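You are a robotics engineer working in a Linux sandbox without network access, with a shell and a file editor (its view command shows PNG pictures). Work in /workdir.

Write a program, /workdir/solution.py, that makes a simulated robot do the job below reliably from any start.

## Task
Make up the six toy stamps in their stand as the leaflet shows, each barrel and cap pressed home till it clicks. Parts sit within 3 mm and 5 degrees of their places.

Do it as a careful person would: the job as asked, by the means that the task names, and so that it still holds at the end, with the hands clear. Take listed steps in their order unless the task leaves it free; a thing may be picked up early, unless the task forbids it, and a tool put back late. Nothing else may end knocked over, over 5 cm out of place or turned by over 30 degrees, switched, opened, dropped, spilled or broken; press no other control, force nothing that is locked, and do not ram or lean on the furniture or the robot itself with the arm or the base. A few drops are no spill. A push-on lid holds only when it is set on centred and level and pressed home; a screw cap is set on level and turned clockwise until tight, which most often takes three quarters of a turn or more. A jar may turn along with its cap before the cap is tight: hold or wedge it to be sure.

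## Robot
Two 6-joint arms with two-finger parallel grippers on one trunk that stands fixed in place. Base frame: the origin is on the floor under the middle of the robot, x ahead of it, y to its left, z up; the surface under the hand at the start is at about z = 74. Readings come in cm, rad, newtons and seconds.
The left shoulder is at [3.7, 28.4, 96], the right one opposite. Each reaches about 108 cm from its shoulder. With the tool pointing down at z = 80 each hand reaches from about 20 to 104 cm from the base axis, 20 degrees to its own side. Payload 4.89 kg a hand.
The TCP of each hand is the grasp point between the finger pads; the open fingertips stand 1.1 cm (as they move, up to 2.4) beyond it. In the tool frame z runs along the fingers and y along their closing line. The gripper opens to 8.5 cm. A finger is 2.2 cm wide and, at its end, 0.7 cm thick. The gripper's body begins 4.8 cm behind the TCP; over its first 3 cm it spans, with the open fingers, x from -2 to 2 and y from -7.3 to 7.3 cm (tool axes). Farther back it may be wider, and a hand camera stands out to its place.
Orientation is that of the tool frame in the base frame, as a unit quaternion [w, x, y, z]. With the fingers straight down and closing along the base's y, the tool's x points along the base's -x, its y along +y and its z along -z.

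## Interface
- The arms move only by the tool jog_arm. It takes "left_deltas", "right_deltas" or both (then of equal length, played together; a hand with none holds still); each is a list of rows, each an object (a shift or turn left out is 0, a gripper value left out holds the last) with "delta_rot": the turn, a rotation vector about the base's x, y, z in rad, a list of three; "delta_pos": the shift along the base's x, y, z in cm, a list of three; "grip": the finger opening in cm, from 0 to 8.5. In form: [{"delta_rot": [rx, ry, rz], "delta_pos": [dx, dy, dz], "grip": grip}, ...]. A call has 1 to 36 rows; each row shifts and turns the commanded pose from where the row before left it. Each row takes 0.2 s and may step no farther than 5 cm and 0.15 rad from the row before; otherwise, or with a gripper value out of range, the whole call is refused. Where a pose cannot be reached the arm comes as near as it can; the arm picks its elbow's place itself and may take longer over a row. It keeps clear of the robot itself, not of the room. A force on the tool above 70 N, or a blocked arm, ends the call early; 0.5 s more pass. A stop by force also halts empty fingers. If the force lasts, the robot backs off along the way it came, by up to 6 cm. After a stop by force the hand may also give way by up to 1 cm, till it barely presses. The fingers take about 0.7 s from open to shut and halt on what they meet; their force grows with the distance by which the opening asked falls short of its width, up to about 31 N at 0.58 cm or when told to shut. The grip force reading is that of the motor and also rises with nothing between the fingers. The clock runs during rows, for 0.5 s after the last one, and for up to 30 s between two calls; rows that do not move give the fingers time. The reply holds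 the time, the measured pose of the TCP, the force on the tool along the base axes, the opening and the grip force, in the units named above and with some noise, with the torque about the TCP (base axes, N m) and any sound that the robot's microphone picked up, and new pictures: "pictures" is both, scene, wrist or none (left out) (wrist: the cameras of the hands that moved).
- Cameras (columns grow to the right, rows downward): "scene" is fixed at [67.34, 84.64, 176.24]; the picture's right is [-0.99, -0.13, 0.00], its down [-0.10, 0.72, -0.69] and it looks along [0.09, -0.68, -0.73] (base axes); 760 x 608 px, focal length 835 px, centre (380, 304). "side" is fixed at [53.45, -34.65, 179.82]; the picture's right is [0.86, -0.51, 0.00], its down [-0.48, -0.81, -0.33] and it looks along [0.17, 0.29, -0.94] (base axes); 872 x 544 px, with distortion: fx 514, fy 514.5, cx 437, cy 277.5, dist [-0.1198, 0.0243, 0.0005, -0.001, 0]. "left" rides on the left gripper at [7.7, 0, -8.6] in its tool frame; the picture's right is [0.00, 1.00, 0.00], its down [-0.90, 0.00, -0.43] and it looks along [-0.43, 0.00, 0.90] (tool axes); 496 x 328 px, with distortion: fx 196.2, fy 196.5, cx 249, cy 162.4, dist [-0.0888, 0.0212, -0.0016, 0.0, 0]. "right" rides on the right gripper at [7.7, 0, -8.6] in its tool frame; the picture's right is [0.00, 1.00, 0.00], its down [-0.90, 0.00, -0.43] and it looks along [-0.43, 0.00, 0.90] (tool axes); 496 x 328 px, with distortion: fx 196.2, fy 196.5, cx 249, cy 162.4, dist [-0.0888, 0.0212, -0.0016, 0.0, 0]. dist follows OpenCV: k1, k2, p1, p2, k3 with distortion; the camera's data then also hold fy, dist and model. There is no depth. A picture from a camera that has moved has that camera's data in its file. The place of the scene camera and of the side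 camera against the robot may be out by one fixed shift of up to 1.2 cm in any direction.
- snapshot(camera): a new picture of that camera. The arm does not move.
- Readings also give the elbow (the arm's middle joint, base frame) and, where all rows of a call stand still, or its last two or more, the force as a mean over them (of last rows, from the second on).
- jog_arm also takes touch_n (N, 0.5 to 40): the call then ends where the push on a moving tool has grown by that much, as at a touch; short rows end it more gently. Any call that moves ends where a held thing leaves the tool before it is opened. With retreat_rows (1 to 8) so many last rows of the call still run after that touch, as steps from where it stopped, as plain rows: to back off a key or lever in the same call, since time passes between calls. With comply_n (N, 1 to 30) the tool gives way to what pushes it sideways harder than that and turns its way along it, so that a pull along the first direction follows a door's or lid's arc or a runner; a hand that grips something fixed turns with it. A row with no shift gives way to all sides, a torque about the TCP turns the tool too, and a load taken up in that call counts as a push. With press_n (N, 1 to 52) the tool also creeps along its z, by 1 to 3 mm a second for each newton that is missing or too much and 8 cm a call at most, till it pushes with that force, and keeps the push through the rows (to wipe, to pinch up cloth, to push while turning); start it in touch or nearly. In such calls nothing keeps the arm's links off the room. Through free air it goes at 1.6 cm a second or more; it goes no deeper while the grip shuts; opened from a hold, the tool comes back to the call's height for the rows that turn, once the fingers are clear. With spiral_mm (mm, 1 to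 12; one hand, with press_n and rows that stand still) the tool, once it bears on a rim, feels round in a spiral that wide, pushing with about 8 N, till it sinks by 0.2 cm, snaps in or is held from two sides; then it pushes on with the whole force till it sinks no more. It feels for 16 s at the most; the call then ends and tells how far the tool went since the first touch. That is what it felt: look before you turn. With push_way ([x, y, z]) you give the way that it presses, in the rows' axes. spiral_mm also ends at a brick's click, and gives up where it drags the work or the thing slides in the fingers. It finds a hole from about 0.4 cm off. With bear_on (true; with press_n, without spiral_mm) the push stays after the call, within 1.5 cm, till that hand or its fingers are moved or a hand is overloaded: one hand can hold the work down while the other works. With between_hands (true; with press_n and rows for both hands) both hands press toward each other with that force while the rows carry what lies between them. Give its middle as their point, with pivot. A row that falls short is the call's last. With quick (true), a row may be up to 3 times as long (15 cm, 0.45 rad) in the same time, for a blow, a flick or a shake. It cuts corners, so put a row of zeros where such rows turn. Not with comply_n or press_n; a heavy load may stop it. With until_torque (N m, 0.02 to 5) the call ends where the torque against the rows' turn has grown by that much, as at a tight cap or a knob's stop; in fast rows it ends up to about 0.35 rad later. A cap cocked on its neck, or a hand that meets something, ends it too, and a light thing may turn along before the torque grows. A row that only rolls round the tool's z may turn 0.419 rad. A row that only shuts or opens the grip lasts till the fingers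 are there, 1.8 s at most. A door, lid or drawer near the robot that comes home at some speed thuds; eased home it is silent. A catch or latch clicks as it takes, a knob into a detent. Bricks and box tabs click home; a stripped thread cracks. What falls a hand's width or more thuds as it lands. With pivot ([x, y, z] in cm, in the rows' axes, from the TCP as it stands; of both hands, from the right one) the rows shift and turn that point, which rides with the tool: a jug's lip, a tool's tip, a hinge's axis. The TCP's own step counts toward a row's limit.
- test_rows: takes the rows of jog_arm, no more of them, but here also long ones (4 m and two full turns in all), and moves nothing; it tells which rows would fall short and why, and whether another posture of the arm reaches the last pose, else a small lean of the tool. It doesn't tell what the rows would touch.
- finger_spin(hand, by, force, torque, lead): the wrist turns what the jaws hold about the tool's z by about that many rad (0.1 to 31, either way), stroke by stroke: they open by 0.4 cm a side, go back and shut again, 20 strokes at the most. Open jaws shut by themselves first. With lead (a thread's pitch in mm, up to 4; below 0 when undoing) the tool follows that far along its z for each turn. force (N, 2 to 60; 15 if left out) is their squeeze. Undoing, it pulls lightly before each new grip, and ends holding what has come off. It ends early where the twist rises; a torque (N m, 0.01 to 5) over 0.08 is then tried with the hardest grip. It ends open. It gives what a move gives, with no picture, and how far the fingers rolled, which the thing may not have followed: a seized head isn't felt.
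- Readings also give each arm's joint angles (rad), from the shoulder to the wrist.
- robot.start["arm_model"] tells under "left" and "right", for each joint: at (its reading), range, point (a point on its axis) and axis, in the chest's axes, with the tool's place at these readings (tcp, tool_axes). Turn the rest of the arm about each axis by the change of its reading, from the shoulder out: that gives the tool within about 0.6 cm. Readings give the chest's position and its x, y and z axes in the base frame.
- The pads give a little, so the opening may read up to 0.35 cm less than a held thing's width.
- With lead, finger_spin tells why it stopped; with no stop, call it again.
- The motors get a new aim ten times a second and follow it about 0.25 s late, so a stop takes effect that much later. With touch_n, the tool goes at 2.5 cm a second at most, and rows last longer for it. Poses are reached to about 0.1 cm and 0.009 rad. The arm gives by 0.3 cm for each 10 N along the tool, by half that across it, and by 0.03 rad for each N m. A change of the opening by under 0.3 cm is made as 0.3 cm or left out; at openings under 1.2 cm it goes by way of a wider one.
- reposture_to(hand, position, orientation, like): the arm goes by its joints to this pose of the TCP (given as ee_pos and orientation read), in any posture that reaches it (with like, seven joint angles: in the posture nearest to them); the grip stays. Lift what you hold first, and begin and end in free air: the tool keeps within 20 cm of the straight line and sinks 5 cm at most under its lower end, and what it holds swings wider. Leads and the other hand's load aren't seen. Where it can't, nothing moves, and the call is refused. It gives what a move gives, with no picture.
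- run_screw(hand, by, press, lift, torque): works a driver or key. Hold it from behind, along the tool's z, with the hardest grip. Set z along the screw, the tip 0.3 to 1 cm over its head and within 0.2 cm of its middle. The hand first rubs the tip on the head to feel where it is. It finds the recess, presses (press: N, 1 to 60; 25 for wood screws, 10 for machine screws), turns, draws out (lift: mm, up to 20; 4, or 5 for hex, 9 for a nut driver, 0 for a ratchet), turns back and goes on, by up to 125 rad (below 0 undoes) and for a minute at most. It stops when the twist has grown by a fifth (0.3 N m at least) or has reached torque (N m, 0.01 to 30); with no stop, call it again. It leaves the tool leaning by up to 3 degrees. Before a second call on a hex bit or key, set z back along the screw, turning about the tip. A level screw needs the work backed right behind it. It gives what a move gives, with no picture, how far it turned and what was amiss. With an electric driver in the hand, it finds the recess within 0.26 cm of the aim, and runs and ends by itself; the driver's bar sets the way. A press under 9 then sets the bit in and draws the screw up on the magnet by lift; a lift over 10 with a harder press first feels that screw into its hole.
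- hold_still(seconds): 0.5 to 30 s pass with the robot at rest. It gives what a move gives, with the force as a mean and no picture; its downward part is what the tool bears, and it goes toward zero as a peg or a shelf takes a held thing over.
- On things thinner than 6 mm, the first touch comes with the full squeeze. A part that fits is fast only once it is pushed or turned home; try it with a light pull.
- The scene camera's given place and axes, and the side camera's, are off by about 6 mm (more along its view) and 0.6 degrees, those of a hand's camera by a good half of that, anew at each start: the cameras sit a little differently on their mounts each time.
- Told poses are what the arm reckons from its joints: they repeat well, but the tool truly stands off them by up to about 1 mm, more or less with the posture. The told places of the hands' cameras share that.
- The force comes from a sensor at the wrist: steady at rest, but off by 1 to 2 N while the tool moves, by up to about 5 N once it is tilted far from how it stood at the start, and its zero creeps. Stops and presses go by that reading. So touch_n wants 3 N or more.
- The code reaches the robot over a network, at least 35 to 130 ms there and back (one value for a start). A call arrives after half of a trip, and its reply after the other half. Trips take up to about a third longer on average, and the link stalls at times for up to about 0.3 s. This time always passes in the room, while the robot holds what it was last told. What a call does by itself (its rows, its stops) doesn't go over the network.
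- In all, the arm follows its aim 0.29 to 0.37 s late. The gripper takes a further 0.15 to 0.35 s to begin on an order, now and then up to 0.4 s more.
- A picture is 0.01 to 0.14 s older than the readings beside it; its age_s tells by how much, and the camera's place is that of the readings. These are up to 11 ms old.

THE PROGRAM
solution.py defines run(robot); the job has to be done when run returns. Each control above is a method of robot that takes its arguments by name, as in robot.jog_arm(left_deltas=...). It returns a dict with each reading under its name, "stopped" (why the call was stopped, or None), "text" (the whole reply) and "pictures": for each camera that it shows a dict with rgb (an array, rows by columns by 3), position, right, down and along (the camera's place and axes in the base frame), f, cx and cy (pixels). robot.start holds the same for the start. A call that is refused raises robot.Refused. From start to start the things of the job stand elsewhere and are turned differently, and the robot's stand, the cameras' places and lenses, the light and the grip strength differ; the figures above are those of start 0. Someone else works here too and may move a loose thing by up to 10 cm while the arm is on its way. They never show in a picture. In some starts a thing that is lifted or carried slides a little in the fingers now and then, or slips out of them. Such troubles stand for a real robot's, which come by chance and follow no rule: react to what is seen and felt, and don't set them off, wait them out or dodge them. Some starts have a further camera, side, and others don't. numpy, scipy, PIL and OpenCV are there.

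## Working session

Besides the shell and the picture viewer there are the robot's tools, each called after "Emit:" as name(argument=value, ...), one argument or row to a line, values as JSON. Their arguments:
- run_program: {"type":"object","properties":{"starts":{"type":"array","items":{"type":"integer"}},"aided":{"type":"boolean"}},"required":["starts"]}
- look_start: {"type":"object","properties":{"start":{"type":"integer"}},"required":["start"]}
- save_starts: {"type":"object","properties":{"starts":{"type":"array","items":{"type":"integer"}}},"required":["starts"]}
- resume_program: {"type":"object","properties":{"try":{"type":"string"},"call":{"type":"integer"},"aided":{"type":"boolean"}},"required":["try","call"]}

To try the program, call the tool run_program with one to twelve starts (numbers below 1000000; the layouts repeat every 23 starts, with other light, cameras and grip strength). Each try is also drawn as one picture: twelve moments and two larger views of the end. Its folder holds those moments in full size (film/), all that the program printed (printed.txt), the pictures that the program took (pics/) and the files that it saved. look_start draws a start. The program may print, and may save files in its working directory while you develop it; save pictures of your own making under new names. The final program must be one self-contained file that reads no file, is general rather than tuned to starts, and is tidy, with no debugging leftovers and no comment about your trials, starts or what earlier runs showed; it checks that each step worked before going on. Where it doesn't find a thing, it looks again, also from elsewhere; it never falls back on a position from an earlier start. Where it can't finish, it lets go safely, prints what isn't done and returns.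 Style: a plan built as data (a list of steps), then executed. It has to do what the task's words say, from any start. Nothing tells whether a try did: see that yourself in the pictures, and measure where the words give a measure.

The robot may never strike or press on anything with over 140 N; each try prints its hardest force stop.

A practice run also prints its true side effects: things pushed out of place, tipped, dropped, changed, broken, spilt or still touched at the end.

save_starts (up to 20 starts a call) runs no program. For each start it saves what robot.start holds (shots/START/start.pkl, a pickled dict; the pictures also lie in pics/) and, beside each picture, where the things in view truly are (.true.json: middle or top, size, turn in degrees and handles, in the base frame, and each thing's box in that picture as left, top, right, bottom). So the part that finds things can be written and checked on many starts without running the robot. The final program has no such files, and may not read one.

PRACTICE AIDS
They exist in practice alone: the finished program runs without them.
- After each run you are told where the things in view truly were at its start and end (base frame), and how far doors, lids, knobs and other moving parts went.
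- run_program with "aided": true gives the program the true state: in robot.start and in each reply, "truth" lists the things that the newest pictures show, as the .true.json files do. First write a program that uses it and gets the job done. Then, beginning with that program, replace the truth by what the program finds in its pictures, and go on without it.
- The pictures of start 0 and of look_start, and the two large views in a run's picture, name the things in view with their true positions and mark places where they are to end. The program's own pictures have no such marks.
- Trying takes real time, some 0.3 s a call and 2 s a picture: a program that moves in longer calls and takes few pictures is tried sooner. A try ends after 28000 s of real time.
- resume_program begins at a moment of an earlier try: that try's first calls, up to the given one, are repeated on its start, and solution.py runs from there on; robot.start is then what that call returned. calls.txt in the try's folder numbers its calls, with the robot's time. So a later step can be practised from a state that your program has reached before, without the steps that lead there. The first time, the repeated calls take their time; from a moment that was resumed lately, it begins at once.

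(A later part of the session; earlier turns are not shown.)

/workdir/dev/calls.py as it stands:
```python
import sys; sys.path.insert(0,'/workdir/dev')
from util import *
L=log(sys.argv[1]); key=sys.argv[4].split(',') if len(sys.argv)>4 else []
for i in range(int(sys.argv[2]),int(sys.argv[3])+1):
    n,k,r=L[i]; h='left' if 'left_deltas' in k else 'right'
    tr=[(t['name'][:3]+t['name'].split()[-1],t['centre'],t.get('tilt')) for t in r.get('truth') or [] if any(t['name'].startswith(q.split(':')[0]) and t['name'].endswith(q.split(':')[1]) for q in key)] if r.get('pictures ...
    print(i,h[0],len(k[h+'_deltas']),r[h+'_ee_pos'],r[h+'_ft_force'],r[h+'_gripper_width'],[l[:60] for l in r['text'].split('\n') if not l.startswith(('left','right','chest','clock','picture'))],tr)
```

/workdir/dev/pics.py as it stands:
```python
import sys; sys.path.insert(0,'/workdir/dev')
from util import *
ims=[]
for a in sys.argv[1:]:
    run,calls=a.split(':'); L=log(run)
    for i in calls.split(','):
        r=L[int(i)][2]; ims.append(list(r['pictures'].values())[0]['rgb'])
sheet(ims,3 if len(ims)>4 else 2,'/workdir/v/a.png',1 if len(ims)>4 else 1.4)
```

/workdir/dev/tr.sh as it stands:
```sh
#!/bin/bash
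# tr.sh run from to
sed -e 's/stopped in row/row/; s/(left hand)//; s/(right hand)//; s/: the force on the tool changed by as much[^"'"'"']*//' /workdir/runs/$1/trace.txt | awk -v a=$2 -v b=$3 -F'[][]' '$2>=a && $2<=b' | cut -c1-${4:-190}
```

Emit:
run_program(
  starts=[391,394,396,397,400,401,402,404,406,409],
  aided=true,
)

```text
start 391: the program ran to its end; ended at 1298 s after 495 calls; force stops 0; side effects: none; picture: runs/026_start391/film.png
truly, at the start (base frame, cm): red dust cup middle [80.5, 17.5, 75.5], turned -146.0 degrees; orange dust cup middle [95.2, 26.4, 75.5], turned 127.0 degrees; yellow dust cup middle [86.5, -20.2, 75.5], turned 95.0 degrees; green dust cup middle [86.9, 18.7, 75.5], turned -96.0 degrees; blue dust cup middle [77.2, 26.2, 75.5], turned -40.0 degrees; purple dust cup middle [93.5, 15.5, 75.5], turned -123.0 degrees; red stamp barrel middle [82.5, -33.9, 76.2], turned 109.0 degrees; red picture cap middle [83.4, 11.5, 75.3], turned 122.0 degrees; orange stamp barrel middle [96.5, -21.9, 76.2], turned 24.0 degrees; orange picture cap middle [72.9, -3.7, 75.3], turned -116.0 degrees; yellow stamp barrel middle [77.7, -24.9, 76.2], turned -87.0 degrees; yellow picture cap middle [73.5, 3.5, 75.3], turned 110.0 degrees; green stamp barrel middle [70.5, -25.5, 76.2], turned -141.0 degrees; green picture cap middle [98.6, -4.8, 75.3], turned -180.0 degrees; blue stamp barrel middle [76.9, 9.0, 76.2], turned -147.0 degrees; blue picture cap middle [68.3, -12.1, 75.3], turned 44.0 degrees
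truly, at the end (base frame, cm): red dust cup middle [87.8, 1.4, 77.5], turned -158.0 degrees; orange dust cup middle [87.8, -4.8, 77.5], turned 104.0 degrees; yellow dust cup middle [87.8, -11.0, 77.5], turned 107.0 degrees; green dust cup middle [81.6, 1.4, 77.5], turned -106.0 degrees; blue dust cup middle [81.5, -4.8, 77.5], turned -63.0 degrees; purple dust cup middle [81.6, -11.0, 77.5], turned -131.0 degrees; red stamp barrel middle [87.8, 1.4, 79.6], turned -94.0 degrees; red picture cap middle [87.8, 1.4, 81.7], turned -91.0 degrees; orange stamp barrel middle [87.8, -4.8, 79.6], turned -124.0 degrees; orange picture cap middle [87.8, -4.8, 81.7], turned -126.0 degrees; yellow stamp barrel middle [87.8, -11.0, 79.6], turned -177.0 degrees; yellow picture cap middle [87.8, -11.0, 81.7], turned 125.0 degrees; green stamp barrel middle [81.6, 1.4, 79.6], turned 123.0 degrees; green picture cap middle [81.6, 1.4, 81.7], turned -162.0 degrees; blue stamp barrel middle [81.5, -4.8, 79.6], turned -140.0 degrees; blue picture cap middle [81.5, -4.8, 81.7], turned -92.0 degrees
[122] fit the orange barrel: the orange barrel is no longer between the fingers
[400] fit the purple cap: the purple cap is no longer between the fingers
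[446] fit the purple cap: the purple cap is no longer between the fingers
[494] All six stamps are made up.

start 394: the program ran to its end; ended at 1081 s after 399 calls; force stops 0; side effects: none; picture: runs/026_start394/film.png
truly, at the start (base frame, cm): red dust cup middle [76.7, 13.6, 75.5], turned 81.0 degrees; orange dust cup middle [66.2, -5.6, 75.5], turned -29.0 degrees; yellow dust cup middle [87.6, -47.8, 75.5], turned 8.0 degrees; green dust cup middle [91.8, 12.6, 75.5], turned 41.0 degrees; blue dust cup middle [75.9, 5.2, 75.5], turned -26.0 degrees; purple dust cup middle [67.2, 3.5, 75.5], turned 126.0 degrees; red stamp barrel middle [81.8, -43.1, 76.2], turned -42.0 degrees; red picture cap middle [82.5, -1.0, 75.3], turned 176.0 degrees; orange stamp barrel middle [66.5, -21.2, 76.2], turned 62.0 degrees; orange picture cap middle [65.2, -26.9, 75.3], turned -139.0 degrees; yellow stamp barrel middle [72.8, -47.5, 76.2], turned -56.0 degrees; yellow picture cap middle [66.6, 16.0, 75.3], turned 94.0 degrees; green stamp barrel middle [95.1, -52.2, 75.6], turned -57.0 degrees; green picture cap middle [92.3, -19.5, 75.3], turned -159.0 degrees; blue stamp barrel middle [74.5, -2.1, 76.2], turned -2.0 degrees; blue picture cap middle [63.9, -39.9, 75.3], turned -84.0 degrees
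truly, at the end (base frame, cm): red dust cup middle [82.8, -8.6, 77.5], turned 69.0 degrees; orange dust cup middle [82.8, -14.8, 77.5], turned -42.0 degrees; yellow dust cup middle [82.8, -20.9, 77.5], turned 33.0 degrees; green dust cup middle [91.8, 12.6, 75.5], turned 41.0 degrees; blue dust cup middle [75.9, 5.2, 75.5], turned -26.0 degrees; purple dust cup middle [67.2, 3.5, 75.5], turned 126.0 degrees; red stamp barrel middle [82.8, -8.6, 79.6], turned -169.0 degrees; red picture cap middle [82.8, -8.6, 81.7], turned -90.0 degrees; orange stamp barrel middle [82.8, -14.8, 79.8], turned -28.0 degrees; orange picture cap middle [67.9, -7.0, 75.3], turned -114.0 degrees; yellow stamp barrel middle [82.8, -20.9, 79.6], turned -159.0 degrees; yellow picture cap middle [66.6, 16.0, 75.3], turned 94.0 degrees; green stamp barrel middle [95.1, -52.2, 75.6], turned -57.0 degrees; green picture cap middle [92.3, -19.5, 75.3], turned -159.0 degrees; blue stamp barrel middle [74.5, -2.3, 76.2], turned -63.0 degrees; blue picture cap middle [63.9, -39.9, 75.3], turned -84.0 degrees
[133] fit the orange barrel: the orange barrel is no longer between the fingers
[149] fit the orange barrel: the orange barrel did not click and stands -0.50 cm off its height
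[214] fit the orange cap: the seat of the orange cap was not seen where it should be
[271] fit the orange cap: the orange cap did not click and stands 0.19 cm off its height
[282] fit the orange cap: the picture on the orange cap could not be read
[293] fit the orange cap: the picture on the orange cap could not be read
[304] fit the orange cap: the picture on the orange cap could not be read
[316] fit the orange cap: the picture on the orange cap could not be read
[392] fit the orange cap: the seat of the orange cap was not seen where it should be
[398] Not done: fit the orange cap; fit the yellow cap; fit the green cup; fit the blue cup; fit the purple cup; fit the green barrel; fit the blue barrel; fit the purple barrel; fit the green cap; fit the blue cap; fit the purple cap; check the red stamp; check the orange stamp; check the yellow stamp; check the green stamp; check the blue stamp; check the purple stamp

start 396: the program ran to its end; ended at 1281 s after 505 calls; force stops 0; side effects: none; picture: runs/026_start396/film.png
truly, at the start (base frame, cm): red dust cup middle [64.5, 15.8, 75.5], turned -95.0 degrees; orange dust cup middle [87.9, 11.7, 75.5], turned 104.0 degrees; yellow dust cup middle [90.3, -33.4, 75.5], turned 146.0 degrees; green dust cup middle [82.8, 18.7, 75.5], turned -144.0 degrees; blue dust cup middle [71.4, 24.2, 75.5], turned -90.0 degrees; purple dust cup middle [68.9, 7.2, 75.5], turned -125.0 degrees; red stamp barrel middle [67.4, -47.2, 75.6], turned 66.0 degrees; red picture cap middle [69.7, 14.6, 75.3], turned -29.0 degrees; orange stamp barrel middle [71.8, -26.9, 76.2], turned 161.0 degrees; orange picture cap middle [84.8, -40.3, 75.2], turned 72.0 degrees; yellow stamp barrel middle [66.0, -27.1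, 76.2], turned 166.0 degrees; yellow picture cap middle [92.6, 3.8, 75.3], turned 3.0 degrees; green stamp barrel middle [65.0, -21.1, 76.2], turned 10.0 degrees; green picture cap middle [81.8, -22.4, 75.3], turned 163.0 degrees; blue stamp barrel middle [79.9, 24.7, 76.2], turned -56.0 degrees; blue picture cap middle [92.9, -16.6, 75.3], turned 131.0 degrees
truly, at the end (base frame, cm): red dust cup middle [82.8, 1.4, 77.5], turned -107.0 degrees; orange dust cup middle [82.8, -4.8, 77.5], turned 90.0 degrees; yellow dust cup middle [82.8, -11.0, 77.5], turned 156.0 degrees; green dust cup middle [76.6, 1.3, 77.5], turned -154.0 degrees; blue dust cup middle [76.6, -4.8, 77.5], turned -126.0 degrees; purple dust cup middle [76.6, -11.0, 77.5], turned -138.0 degrees; red stamp barrel middle [82.8, 1.4, 79.6], turned 18.0 degrees; red picture cap middle [82.8, 1.4, 81.7], turned -91.0 degrees; orange stamp barrel middle [82.8, -4.8, 79.6], turned -64.0 degrees; orange picture cap middle [82.8, -4.8, 81.7], turned 127.0 degrees; yellow stamp barrel middle [82.8, -11.0, 79.6], turned -69.0 degrees; yellow picture cap middle [82.8, -11.0, 81.7], turned -18.0 degrees; green stamp barrel middle [76.6, 1.3, 79.6], turned -109.0 degrees; green picture cap middle [76.6, 1.3, 81.7], turned -161.0 degrees; blue stamp barrel middle [76.6, -4.8, 79.6], turned -156.0 degrees; blue picture cap middle [76.6, -4.8, 81.7], turned -91.0 degrees
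[122] fit the orange barrel: the orange barrel is no longer between the fingers
[202] fit the orange cap: the orange cap is no longer between the fingers
[453] fit the purple cap: the purple cap is no longer between the fingers
[504] All six stamps are made up.

start 397: the program ran to its end; ended at 1045 s after 379 calls; force stops 0; side effects: toy cup orange on the floor; picture: runs/026_start397/film.png
truly, at the start (base frame, cm): red dust cup middle [65.2, 11.5, 75.5], turned -13.0 degrees; orange dust cup middle [65.9, 21.5, 75.5], turned -81.0 degrees; yellow dust cup middle [92.1, -21.6, 75.5], turned 121.0 degrees; green dust cup middle [76.5, 10.6, 75.5], turned -127.0 degrees; blue dust cup middle [73.6, 20.8, 75.5], turned 43.0 degrees; purple dust cup middle [83.9, 10.3, 75.5], turned -58.0 degrees; red stamp barrel middle [78.1, -46.3, 75.8], turned -135.0 degrees; red picture cap middle [91.5, 6.7, 75.3], turned -105.0 degrees; orange stamp barrel middle [69.7, -37.2, 76.2], turned -51.0 degrees; orange picture cap middle [63.6, 0.9, 75.3], turned 126.0 degrees; yellow stamp barrel middle [85.3, -46.1, 75.9], turned -111.0 degrees; yellow picture cap middle [70.0, -0.4, 75.3], turned 7.0 degrees; green stamp barrel middle [71.0, -54.4, 75.6], turned 132.0 degrees; green picture cap middle [74.5, -22.8, 75.3], turned 92.0 degrees; blue stamp barrel middle [70.9, 14.9, 76.2], turned -13.0 degrees; blue picture cap middle [66.0, -18.3, 75.3], turned -62.0 degrees
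truly, at the end (base frame, cm): red dust cup middle [82.7, -3.6, 77.5], turned -25.0 degrees; orange dust cup middle [23.1, 9.8, 1.6], turned -169.0 degrees; yellow dust cup middle [92.1, -21.6, 75.5], turned 121.0 degrees; green dust cup middle [76.5, 10.6, 75.5], turned -127.0 degrees; blue dust cup middle [73.6, 20.8, 75.5], turned 43.0 degrees; purple dust cup middle [83.9, 10.3, 75.5], turned -58.0 degrees; red stamp barrel middle [77.7, -46.4, 75.8], turned -148.0 degrees; red picture cap middle [91.5, 6.7, 75.3], turned -105.0 degrees; orange stamp barrel middle [69.7, -37.2, 76.2], turned -51.0 degrees; orange picture cap middle [63.6, 0.9, 75.3], turned 126.0 degrees; yellow stamp barrel middle [85.3, -46.1, 75.9], turned -111.0 degrees; yellow picture cap middle [70.0, -0.4, 75.3], turned 7.0 degrees; green stamp barrel middle [71.0, -54.4, 75.6], turned 132.0 degrees; green picture cap middle [74.5, -22.8, 75.3], turned 92.0 degrees; blue stamp barrel middle [74.9, 14.3, 76.2], turned 1.0 degrees; blue picture cap middle [66.0, -18.3, 75.3], turned -62.0 degrees
[70] fit the orange cup: the orange cup is no longer between the fingers
[126] fit the orange cup: the orange paint at [86. 25. 83.] does not look like the cup
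[177] fit the orange cup: the orange paint at [76. 25. 83.] does not look like the cup
[226] fit the orange cup: the orange paint at [94. 26. 83.] does not look like the cup
[274] fit the orange cup: the orange paint at [88. 25. 83.] does not look like the cup
[325] fit the orange cup: the orange paint at [74. 25. 83.] does not look like the cup
[378] fit the orange cup: the orange paint at [94. 26. 83.] does not look like the cup
[378] Not done: fit the orange cup; fit the yellow cup; fit the red barrel; fit the orange barrel; fit the yellow barrel; fit the red cap; fit the orange cap; fit the yellow cap; fit the green cup; fit the blue cup; fit the purple cup; fit the green barrel; fit the blue barrel; fit the purple barrel; fit the green cap; fit the blue cap; fit the purple cap; check the red stamp; check the orange stamp; check the yellow stamp; check the green stamp; check the blue stamp; check the purple stamp

start 400: the program ran to its end; ended at 1324 s after 517 calls; force stops 0; side effects: none; picture: runs/026_start400/film.png
truly, at the start (base frame, cm): red dust cup middle [69.4, 13.6, 75.5], turned -148.0 degrees; orange dust cup middle [86.0, 20.0, 75.5], turned -46.0 degrees; yellow dust cup middle [71.7, -31.6, 75.5], turned 124.0 degrees; green dust cup middle [76.5, 12.3, 75.5], turned 91.0 degrees; blue dust cup middle [76.4, 19.2, 75.5], turned -90.0 degrees; purple dust cup middle [96.0, 12.8, 75.5], turned 127.0 degrees; red stamp barrel middle [95.9, -6.5, 76.2], turned 133.0 degrees; red picture cap middle [90.4, 6.5, 75.3], turned 33.0 degrees; orange stamp barrel middle [81.7, -35.4, 76.2], turned -150.0 degrees; orange picture cap middle [95.0, -26.0, 75.3], turned 3.0 degrees; yellow stamp barrel middle [68.5, -5.5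, 76.2], turned -136.0 degrees; yellow picture cap middle [97.6, 6.5, 75.3], turned -127.0 degrees; green stamp barrel middle [86.2, -41.8, 76.2], turned 71.0 degrees; green picture cap middle [92.5, -36.9, 75.3], turned -55.0 degrees; blue stamp barrel middle [85.2, 7.9, 76.2], turned 58.0 degrees; blue picture cap middle [72.0, -17.1, 75.3], turned -108.0 degrees
truly, at the end (base frame, cm): red dust cup middle [87.8, -3.6, 77.5], turned -161.0 degrees; orange dust cup middle [87.8, -9.7, 77.5], turned -59.0 degrees; yellow dust cup middle [87.8, -16.0, 77.5], turned 138.0 degrees; green dust cup middle [81.6, -3.6, 77.5], turned 79.0 degrees; blue dust cup middle [81.6, -9.8, 77.5], turned -98.0 degrees; purple dust cup middle [81.6, -16.0, 77.5], turned 101.0 degrees; red stamp barrel middle [87.8, -3.6, 79.6], turned -75.0 degrees; red picture cap middle [87.8, -3.6, 81.7], turned -91.0 degrees; orange stamp barrel middle [87.8, -9.7, 79.6], turned -82.0 degrees; orange picture cap middle [87.8, -9.7, 81.7], turned 17.0 degrees; yellow stamp barrel middle [87.8, -16.0, 79.6], turned -95.0 degrees; yellow picture cap middle [87.8, -16.0, 81.7], turned -163.0 degrees; green stamp barrel middle [81.6, -3.6, 79.6], turned 136.0 degrees; green picture cap middle [81.6, -3.6, 81.7], turned -18.0 degrees; blue stamp barrel middle [81.6, -9.8, 79.6], turned -175.0 degrees; blue picture cap middle [81.6, -9.8, 81.7], turned -89.0 degrees
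[257] fit the yellow cap: the yellow cap is no longer between the fingers
[469] fit the purple cap: the purple cap is no longer between the fingers
[516] All six stamps are made up.

start 401: the program ran to its end; ended at 985 s after 407 calls; force stops 0; side effects: none; picture: runs/026_start401/film.png
truly, at the start (base frame, cm): red dust cup middle [77.6, 19.5, 75.5], turned -11.0 degrees; orange dust cup middle [66.9, 8.0, 75.5], turned -141.0 degrees; yellow dust cup middle [65.7, -13.9, 75.5], turned -118.0 degrees; green dust cup middle [84.9, 31.0, 75.5], turned -179.0 degrees; blue dust cup middle [92.8, 24.2, 75.5], turned 58.0 degrees; purple dust cup middle [74.3, 31.0, 75.5], turned -37.0 degrees; red stamp barrel middle [80.3, -29.8, 76.2], turned -111.0 degrees; red picture cap middle [85.0, 13.3, 75.3], turned -68.0 degrees; orange stamp barrel middle [78.6, -16.4, 76.2], turned 34.0 degrees; orange picture cap middle [85.7, -20.0, 75.3], turned -137.0 degrees; yellow stamp barrel middle [71.7, -13.0, 76.2], turned 129.0 degrees; yellow picture cap middle [84.2, 20.7, 75.3], turned -137.0 degrees; green stamp barrel middle [74.1, -44.8, 75.6], turned 99.0 degrees; green picture cap middle [65.2, -29.7, 75.3], turned 15.0 degrees; blue stamp barrel middle [68.7, 28.5, 76.2], turned -3.0 degrees; blue picture cap middle [66.1, -6.1, 75.3], turned 28.0 degrees
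truly, at the end (base frame, cm): red dust cup middle [82.9, 6.4, 77.5], turned -23.0 degrees; orange dust cup middle [82.9, 0.2, 77.5], turned -141.0 degrees; yellow dust cup middle [82.9, -6.0, 77.5], turned -141.0 degrees; green dust cup middle [76.7, 6.4, 77.5], turned 155.0 degrees; blue dust cup middle [76.5, 0.2, 77.5], turned 28.0 degrees; purple dust cup middle [76.7, -6.0, 77.5], turned -61.0 degrees; red stamp barrel middle [82.9, 6.4, 79.6], turned 169.0 degrees; red picture cap middle [82.9, 6.4, 81.7], turned -91.0 degrees; orange stamp barrel middle [82.9, 0.2, 79.6], turned -156.0 degrees; orange picture cap middle [82.9, 0.2, 81.7], turned -126.0 degrees; yellow stamp barrel middle [82.9, -6.0, 79.6], turned -63.0 degrees; yellow picture cap middle [82.9, -6.0, 81.7], turned -162.0 degrees; green stamp barrel middle [76.7, 6.4, 79.6], turned 180.0 degrees; green picture cap middle [76.7, 6.4, 81.7], turned 53.0 degrees; blue stamp barrel middle [76.5, 0.2, 79.6], turned -175.0 degrees; blue picture cap middle [76.5, 0.2, 81.7], turned -90.0 degrees
[406] All six stamps are made up.

start 402: the program ran to its end; ended at 1479 s after 561 calls; force stops 0; side effects: none; picture: runs/026_start402/film.png
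truly, at the start (base frame, cm): red dust cup middle [79.9, 34.2, 75.5], turned -90.0 degrees; orange dust cup middle [80.1, 21.8, 75.5], turned 37.0 degrees; yellow dust cup middle [75.1, -11.4, 75.5], turned 0.0 degrees; green dust cup middle [78.7, 27.2, 75.5], turned -90.0 degrees; blue dust cup middle [93.0, 32.6, 75.5], turned 174.0 degrees; purple dust cup middle [69.2, 28.8, 75.5], turned -177.0 degrees; red stamp barrel middle [66.4, -17.8, 76.2], turned -47.0 degrees; red picture cap middle [64.4, 18.9, 75.3], turned 139.0 degrees; orange stamp barrel middle [80.4, -34.4, 75.6], turned 37.0 degrees; orange picture cap middle [68.6, 9.9, 75.3], turned -59.0 degrees; yellow stamp barrel middle [69.7, 0.9, 76.2], turned 45.0 degrees; yellow picture cap middle [92.9, 14.9, 75.3], turned 70.0 degrees; green stamp barrel middle [67.6, -23.6, 76.2], turned -178.0 degrees; green picture cap middle [77.3, -22.1, 75.3], turned 38.0 degrees; blue stamp barrel middle [71.8, 18.4, 76.2], turned 109.0 degrees; blue picture cap middle [92.7, -28.8, 75.3], turned -143.0 degrees
truly, at the end (base frame, cm): red dust cup middle [82.8, 11.3, 77.5], turned -100.0 degrees; orange dust cup middle [82.9, 5.1, 77.5], turned 26.0 degrees; yellow dust cup middle [82.8, -1.1, 77.5], turned -13.0 degrees; green dust cup middle [76.6, 11.4, 77.5], turned -101.0 degrees; blue dust cup middle [76.6, 5.2, 77.5], turned 142.0 degrees; purple dust cup middle [76.6, -1.1, 77.5], turned 159.0 degrees; red stamp barrel middle [82.8, 11.3, 79.6], turned -174.0 degrees; red picture cap middle [82.8, 11.3, 81.7], turned -90.0 degrees; orange stamp barrel middle [82.9, 5.1, 79.6], turned -30.0 degrees; orange picture cap middle [82.9, 5.1, 81.7], turned -54.0 degrees; yellow stamp barrel middle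 [82.8, -1.1, 79.6], turned -105.0 degrees; yellow picture cap middle [82.8, -1.1, 81.7], turned 54.0 degrees; green stamp barrel middle [76.6, 11.4, 79.6], turned -83.0 degrees; green picture cap middle [76.6, 11.4, 81.7], turned 54.0 degrees; blue stamp barrel middle [76.6, 5.2, 79.6], turned 129.0 degrees; blue picture cap middle [76.6, 5.2, 81.7], turned -90.0 degrees
[134] fit the orange barrel: the orange barrel is no longer between the fingers
[186] fit the yellow barrel: the yellow barrel is no longer between the fingers
[205] fit the yellow barrel: the yellow barrel is no longer between the fingers
[387] fit the green barrel: the green barrel, or something beside it, has moved
[432] fit the blue barrel: the blue barrel is no longer between the fingers
[560] All six stamps are made up.

start 404: the program ran to its end; ended at 1512 s after 574 calls; force stops 0; side effects: none; picture: runs/026_start404/film.png
truly, at the start (base frame, cm): red dust cup middle [76.7, 28.8, 75.5], turned 98.0 degrees; orange dust cup middle [74.5, 15.1, 75.5], turned -44.0 degrees; yellow dust cup middle [93.5, -12.9, 75.5], turned 21.0 degrees; green dust cup middle [71.1, 21.9, 75.5], turned -15.0 degrees; blue dust cup middle [68.8, 30.1, 75.5], turned 22.0 degrees; purple dust cup middle [90.7, 22.0, 75.5], turned -158.0 degrees; red stamp barrel middle [81.6, -31.3, 76.2], turned -165.0 degrees; red picture cap middle [65.0, 9.0, 75.3], turned -3.0 degrees; orange stamp barrel middle [91.8, -6.2, 76.2], turned 142.0 degrees; orange picture cap middle [65.8, -0.1, 75.3], turned 132.0 degrees; yellow stamp barrel middle [92.6, -30.9, 76.2], turned -24.0 degrees; yellow picture cap middle [82.3, 21.4, 75.3], turned 160.0 degrees; green stamp barrel middle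 [79.9, -16.8, 76.2], turned 178.0 degrees; green picture cap middle [65.1, -14.4, 75.3], turned -105.0 degrees; blue stamp barrel middle [65.8, 22.4, 76.2], turned 6.0 degrees; blue picture cap middle [67.6, -32.0, 75.3], turned -107.0 degrees
truly, at the end (base frame, cm): red dust cup middle [82.8, 6.4, 77.5], turned 90.0 degrees; orange dust cup middle [82.8, 0.2, 77.5], turned -57.0 degrees; yellow dust cup middle [82.7, -6.0, 77.5], turned 56.0 degrees; green dust cup middle [76.6, 6.4, 77.5], turned -28.0 degrees; blue dust cup middle [76.5, 0.1, 77.5], turned -2.0 degrees; purple dust cup middle [76.6, -6.0, 77.5], turned 175.0 degrees; red stamp barrel middle [82.8, 6.4, 79.6], turned -61.0 degrees; red picture cap middle [82.8, 6.4, 81.7], turned -90.0 degrees; orange stamp barrel middle [82.8, 0.2, 79.6], turned -120.0 degrees; orange picture cap middle [82.8, 0.2, 81.7], turned 126.0 degrees; yellow stamp barrel middle [82.7, -6.0, 79.6], turned 137.0 degrees; yellow picture cap middle [82.7, -6.0, 81.7], turned 126.0 degrees; green stamp barrel middle [76.6, 6.4, 79.6], turned -73.0 degrees; green picture cap middle [76.6, 6.4, 81.7], turned -89.0 degrees; blue stamp barrel middle [76.5, 0.1, 79.6], turned 172.0 degrees; blue picture cap middle [76.5, 0.1, 81.7], turned -90.0 degrees
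[87] fit the yellow cup: the yellow cup is no longer between the fingers
[180] fit the yellow barrel: the yellow barrel is no longer between the fingers
[211] fit the yellow barrel: the yellow barrel is no longer between the fingers
[230] fit the yellow barrel: the yellow barrel is no longer between the fingers
[422] fit the purple barrel: the purple barrel is no longer between the fingers
[498] fit the purple cap: the purple cap is no longer between the fingers
[573] All six stamps are made up.

start 406: the program ran to its end; ended at 1225 s after 474 calls; force stops 0; side effects: none; picture: runs/026_start406/film.png
truly, at the start (base frame, cm): red dust cup middle [94.2, 24.4, 75.5], turned -102.0 degrees; orange dust cup middle [73.7, 23.7, 75.5], turned 48.0 degrees; yellow dust cup middle [92.6, -19.2, 75.5], turned 48.0 degrees; green dust cup middle [85.9, 25.0, 75.5], turned -4.0 degrees; blue dust cup middle [89.2, 8.8, 75.5], turned 76.0 degrees; purple dust cup middle [97.9, 16.7, 75.5], turned -49.0 degrees; red stamp barrel middle [97.3, -25.2, 76.2], turned -177.0 degrees; red picture cap middle [70.4, 17.1, 75.3], turned -118.0 degrees; orange stamp barrel middle [79.4, -35.6, 76.2], turned -106.0 degrees; orange picture cap middle [80.3, -27.4, 75.3], turned -65.0 degrees; yellow stamp barrel middle [96.3, -34.5, 76.2], turned 78.0 degrees; yellow picture cap middle [97.3, 5.6, 75.3], turned 90.0 degrees; green stamp barrel middle [92.0, -47.1, 75.6], turned 109.0 degrees; green picture cap middle [94.9, -13.8, 75.3], turned 179.0 degrees; blue stamp barrel middle [76.7, 11.0, 76.2], turned 83.0 degrees; blue picture cap middle [69.6, -39.3, 75.3], turned 117.0 degrees
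truly, at the end (base frame, cm): red dust cup middle [87.8, 1.3, 77.5], turned -114.0 degrees; orange dust cup middle [87.9, -4.8, 77.5], turned 30.0 degrees; yellow dust cup middle [87.8, -11.0, 77.5], turned 56.0 degrees; green dust cup middle [81.6, 1.3, 77.5], turned -17.0 degrees; blue dust cup middle [81.7, -4.9, 77.5], turned 85.0 degrees; purple dust cup middle [81.6, -11.1, 77.5], turned -75.0 degrees; red stamp barrel middle [87.8, 1.3, 79.6], turned -95.0 degrees; red picture cap middle [87.8, 1.3, 81.7], turned -90.0 degrees; orange stamp barrel middle [87.9, -4.8, 79.6], turned 107.0 degrees; orange picture cap middle [87.9, -4.8, 81.7], turned -54.0 degrees; yellow stamp barrel middle [87.8, -11.0, 79.6], turned 176.0 degrees; yellow picture cap middle [87.8, -11.0, 81.7], turned 53.0 degrees; green stamp barrel middle [81.6, 1.3, 79.6], turned -126.0 degrees; green picture cap middle [81.6, 1.3, 81.7], turned -161.0 degrees; blue stamp barrel middle [81.7, -4.9, 79.6], turned -179.0 degrees; blue picture cap middle [81.7, -4.9, 81.7], turned -88.0 degrees
[121] fit the orange barrel: the orange barrel is no longer between the fingers
[278] fit the blue cup: the blue cup is no longer between the fingers
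[378] fit the purple barrel: the purple barrel is no longer between the fingers
[473] All six stamps are made up.

start 409: the program ran to its end; ended at 1452 s after 554 calls; force stops 0; side effects: none; picture: runs/026_start409/film.png
truly, at the start (base frame, cm): red dust cup middle [65.9, 33.2, 75.5], turned -94.0 degrees; orange dust cup middle [76.7, 19.2, 75.5], turned 54.0 degrees; yellow dust cup middle [92.1, -7.0, 75.5], turned -16.0 degrees; green dust cup middle [77.7, 35.0, 75.5], turned -164.0 degrees; blue dust cup middle [77.8, 26.9, 75.5], turned 117.0 degrees; purple dust cup middle [90.8, 16.9, 75.5], turned -79.0 degrees; red stamp barrel middle [96.3, 3.0, 75.6], turned 65.0 degrees; red picture cap middle [66.1, 26.9, 75.3], turned 32.0 degrees; orange stamp barrel middle [76.8, -18.8, 76.2], turned 33.0 degrees; orange picture cap middle [62.5, -9.0, 75.1], turned 47.0 degrees; yellow stamp barrel middle [66.4, 1.1, 76.2], turned 1.0 degrees; yellow picture cap middle [71.6, 29.3, 75.3], turned -19.0 degrees; green stamp barrel middle [67.7, -29.2, 76.2], turned 25.0 degrees; green picture cap middle [69.6, 7.0, 75.3], turned -177.0 degrees; blue stamp barrel middle [69.3, 17.8, 76.2], turned -34.0 degrees; blue picture cap middle [81.9, -12.1, 75.3], turned 71.0 degrees
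truly, at the end (base frame, cm): red dust cup middle [82.9, 11.4, 77.5], turned -107.0 degrees; orange dust cup middle [82.8, 5.2, 77.5], turned 44.0 degrees; yellow dust cup middle [82.9, -1.0, 77.5], turned -30.0 degrees; green dust cup middle [76.6, 11.5, 77.5], turned -177.0 degrees; blue dust cup middle [76.6, 5.2, 77.5], turned 107.0 degrees; purple dust cup middle [76.6, -1.1, 77.5], turned -91.0 degrees; red stamp barrel middle [82.9, 11.4, 79.6], turned -13.0 degrees; red picture cap middle [82.9, 11.4, 81.7], turned -91.0 degrees; orange stamp barrel middle [82.8, 5.2, 79.6], turned -87.0 degrees; orange picture cap middle [82.8, 5.2, 81.7], turned 53.0 degrees; yellow stamp barrel middle [82.9, -1.0, 79.6], turned 109.0 degrees; yellow picture cap middle [82.9, -1.0, 81.7], turned -20.0 degrees; green stamp barrel middle [76.6, 11.5, 79.6], turned -123.0 degrees; green picture cap middle [76.6, 11.5, 81.7], turned -163.0 degrees; blue stamp barrel middle [76.6, 5.2, 79.6], turned -158.0 degrees; blue picture cap middle [76.6, 5.2, 81.7], turned -89.0 degrees
[168] fit the yellow barrel: the yellow barrel is no longer between the fingers
[230] fit the orange cap: the orange cap is no longer between the fingers
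[305] fit the yellow cap: the yellow cap is no longer between the fingers
[489] fit the purple cap: the purple cap is no longer between the fingers
[553] All six stamps are made up.
```

```bash
cd /workdir; dev/tr.sh 026_start394 128 215 170 | grep -v slab; python dev/calls.py 026_start394 132 165 orange:barrel | grep "\[(" | cut -c1-20,60-200 | head; dev/tr.sh 026_start397 62 72 170
```

```text
[130]    right {'touch_n': 5} z 77.39 F [2.2, -0.2, 1.2] w 4.19 []
[132] FORCED DROP orange barrel row 21
[133] !!! fit the orange barrel: the orange barrel is no longer between the fingers
[142] check_stand: stand [79.7, -14.85, 77.3] tilt 0.0 ax 0 x 0.1 things [('yellow', 'cap', np.float64(0.86)), ('blue', 'barrel', np.float64(0.88)), ('purple', 'cap', np.
[144] inspect: orange barrel [82.62, -14.87, 79.55] tilt 0.0 ax -170 x 0.1 off [-0.16, -0.03, -0.0]
[146]    right {'touch_n': 24} z 83.71 F [0.5, 0.0, 5.0] w 0.0 ['row 28 ']
[148]    right {'touch_n': 36} z 83.72 F [-1.2, -0.5, 4.6] w 0.0 ['row 32 ']
[149] !!! fit the orange barrel: the orange barrel did not click and stands -0.50 cm off its height
[158] check_stand: stand [79.73, -14.85, 77.3] tilt 0.0 ax 0 x 0.1 things [('yellow', 'cap', np.float64(0.86)), ('blue', 'barrel', np.float64(0.88)), ('purple', 'cap', np
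[160] inspect: orange barrel [83.0, -15.16, 79.54] tilt 0.0 ax -49 x 0.1 off [0.19, -0.31, -0.01]
[162]    right {'touch_n': 24} z 83.94 F [0.7, -0.1, 2.6] w 0.0 ['row 26 ']
[164]    right {'touch_n': 36} z 83.88 F [-0.1, -0.1, 4.4] w 0.0 ['row 31 ']
[169] find: yellow barrel 0.87 [72.68, -47.69, 76.2] tilt 95.0 ax -50 x 129.8
[169] plan: 0.8 right w3.25/4.25/0 lean 48 tilt 47 roll 19 stop None
[172]    right {'touch_n': 5} z 77.24 F [1.6, -0.3, 0.5] w 4.32 []
[176] load: yellow barrel d [0.07, -0.03, -0.04] rot [-0.0, -0.0, 0.0] world [85.68, -21.01, 85.54] tilt 0.2 ax 123 x 12.0
[176] find_seat: [0.01, -0.01, 0.0]
[179]    right {'touch_n': 4} z 81.13 F [-1.5, 0.4, 0.9] w 3.23 ['row 17 ']
[183] inspect: yellow barrel [82.86, -20.97, 79.55] tilt 0.0 ax 65 x 0.1 off [0.05, 0.02, 0.0]
[185]    right {'touch_n': 24} z 84.16 F [0.3, 0.3, 3.6] w 0.0 ['heard: snap', 'row 24 ']
[188] find: red cap 0.88 [82.52, -1.04, 75.29] tilt 0.0 ax 29 x -94.5
[188] plan: 0.1 right w3.0/4.0/0 lean 0 tilt 0 roll 66 stop None
[191]    right {'touch_n': 5} z 77.28 F [0.9, -0.2, 0.3] w 4.0 []
[195] load: red cap d [-0.04, -0.01, -0.02] rot [0.0, 0.0, 0.0] world [82.81, -5.68, 85.21] tilt 0.3 ax -35 x 0.1
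[195] find_seat: [0.02, 0.05, -0.0]
[198]    right {'touch_n': 4} z 83.78 F [0.6, -0.3, 1.5] w 2.94 ['row 15 ']
[199]    right {'touch_n': 11} z 83.66 F [0.8, -0.4, 2.4] w 2.94 ['heard: snap', 'row 8 ']
[203] inspect: red cap [82.89, -8.62, 81.68] tilt 0.0 ax -47 x 0.8 off [0.09, 0.08, -0.02]
[207] find: orange cap 0.92 [65.23, -26.93, 75.3] tilt 2.0 ax -111 x -49.2
[207] plan: 0.0 right w3.0/4.0/0 lean 0 tilt 2 roll -22 stop None
[210]    right {'touch_n': 5} z 77.24 F [0.5, 0.7, 0.0] w 4.0 []
[214] load: orange cap d [-0.06, 0.01, 0.01] rot [0.0, 0.1, -0.0] world [85.78, -14.77, 85.16] tilt 0.1 ax -42 x -36.3
[214] !!! fit the orange cap: the seat of the orange cap was not seen where it should be
136 r 1 [79.42, -13.abarrel', [82.7, -15.5, 79.8], 73)]
138 r 1 [78.42, -14.rabarrel', [82.7, -15.5, 79.8], 73)]
140 r 1 [79.28, -16.rabarrel', [82.7, -15.5, 79.8], 73)]
142 r 1 [71.86, -14.orabarrel', [82.7, -15.5, 79.8], 73)]
144 r 1 [83.93, -14.orabarrel', [82.7, -15.5, 79.8], 73)]
152 r 1 [79.42, -13.orabarrel', [82.7, -15.5, 79.8], 72)]
154 r 1 [78.35, -14.rabarrel', [82.7, -15.5, 79.8], 72)]
156 r 1 [79.41, -16.rabarrel', [82.7, -15.5, 79.8], 72)]
158 r 1 [71.69, -14.rabarrel', [82.7, -15.5, 79.8], 72)]
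160 r 1 [81.98, -13.rabarrel', [82.7, -15.5, 79.8], 72)]
[62] inspect: red cup [82.76, -3.69, 77.5] tilt 0.0 ax -103 x 0.1 off [-0.02, -0.05, -0.0]
[64] find: orange cup 0.83 [65.91, 21.51, 75.5] tilt 0.0 ax -64 x -0.0
[64] plan: 0.7 left w3.3/4.3/0 lean 12 tilt 12 roll 6 stop None
[67]    left {'touch_n': 5} z 77.94 F [-0.7, -0.1, 0.3] w 4.28 []
[69] FORCED DROP orange cup row 4
[70]    left {} z 84.85 F [-0.5, -0.1, 0.2] w 2.52 ['heard: thud, thud']
[70] !!! fit the orange cup: the orange cup is no longer between the fingers
```

```bash
cd /workdir; python dev/pics.py 026_start394:144,160,214,282
```

```text
(no output)
```

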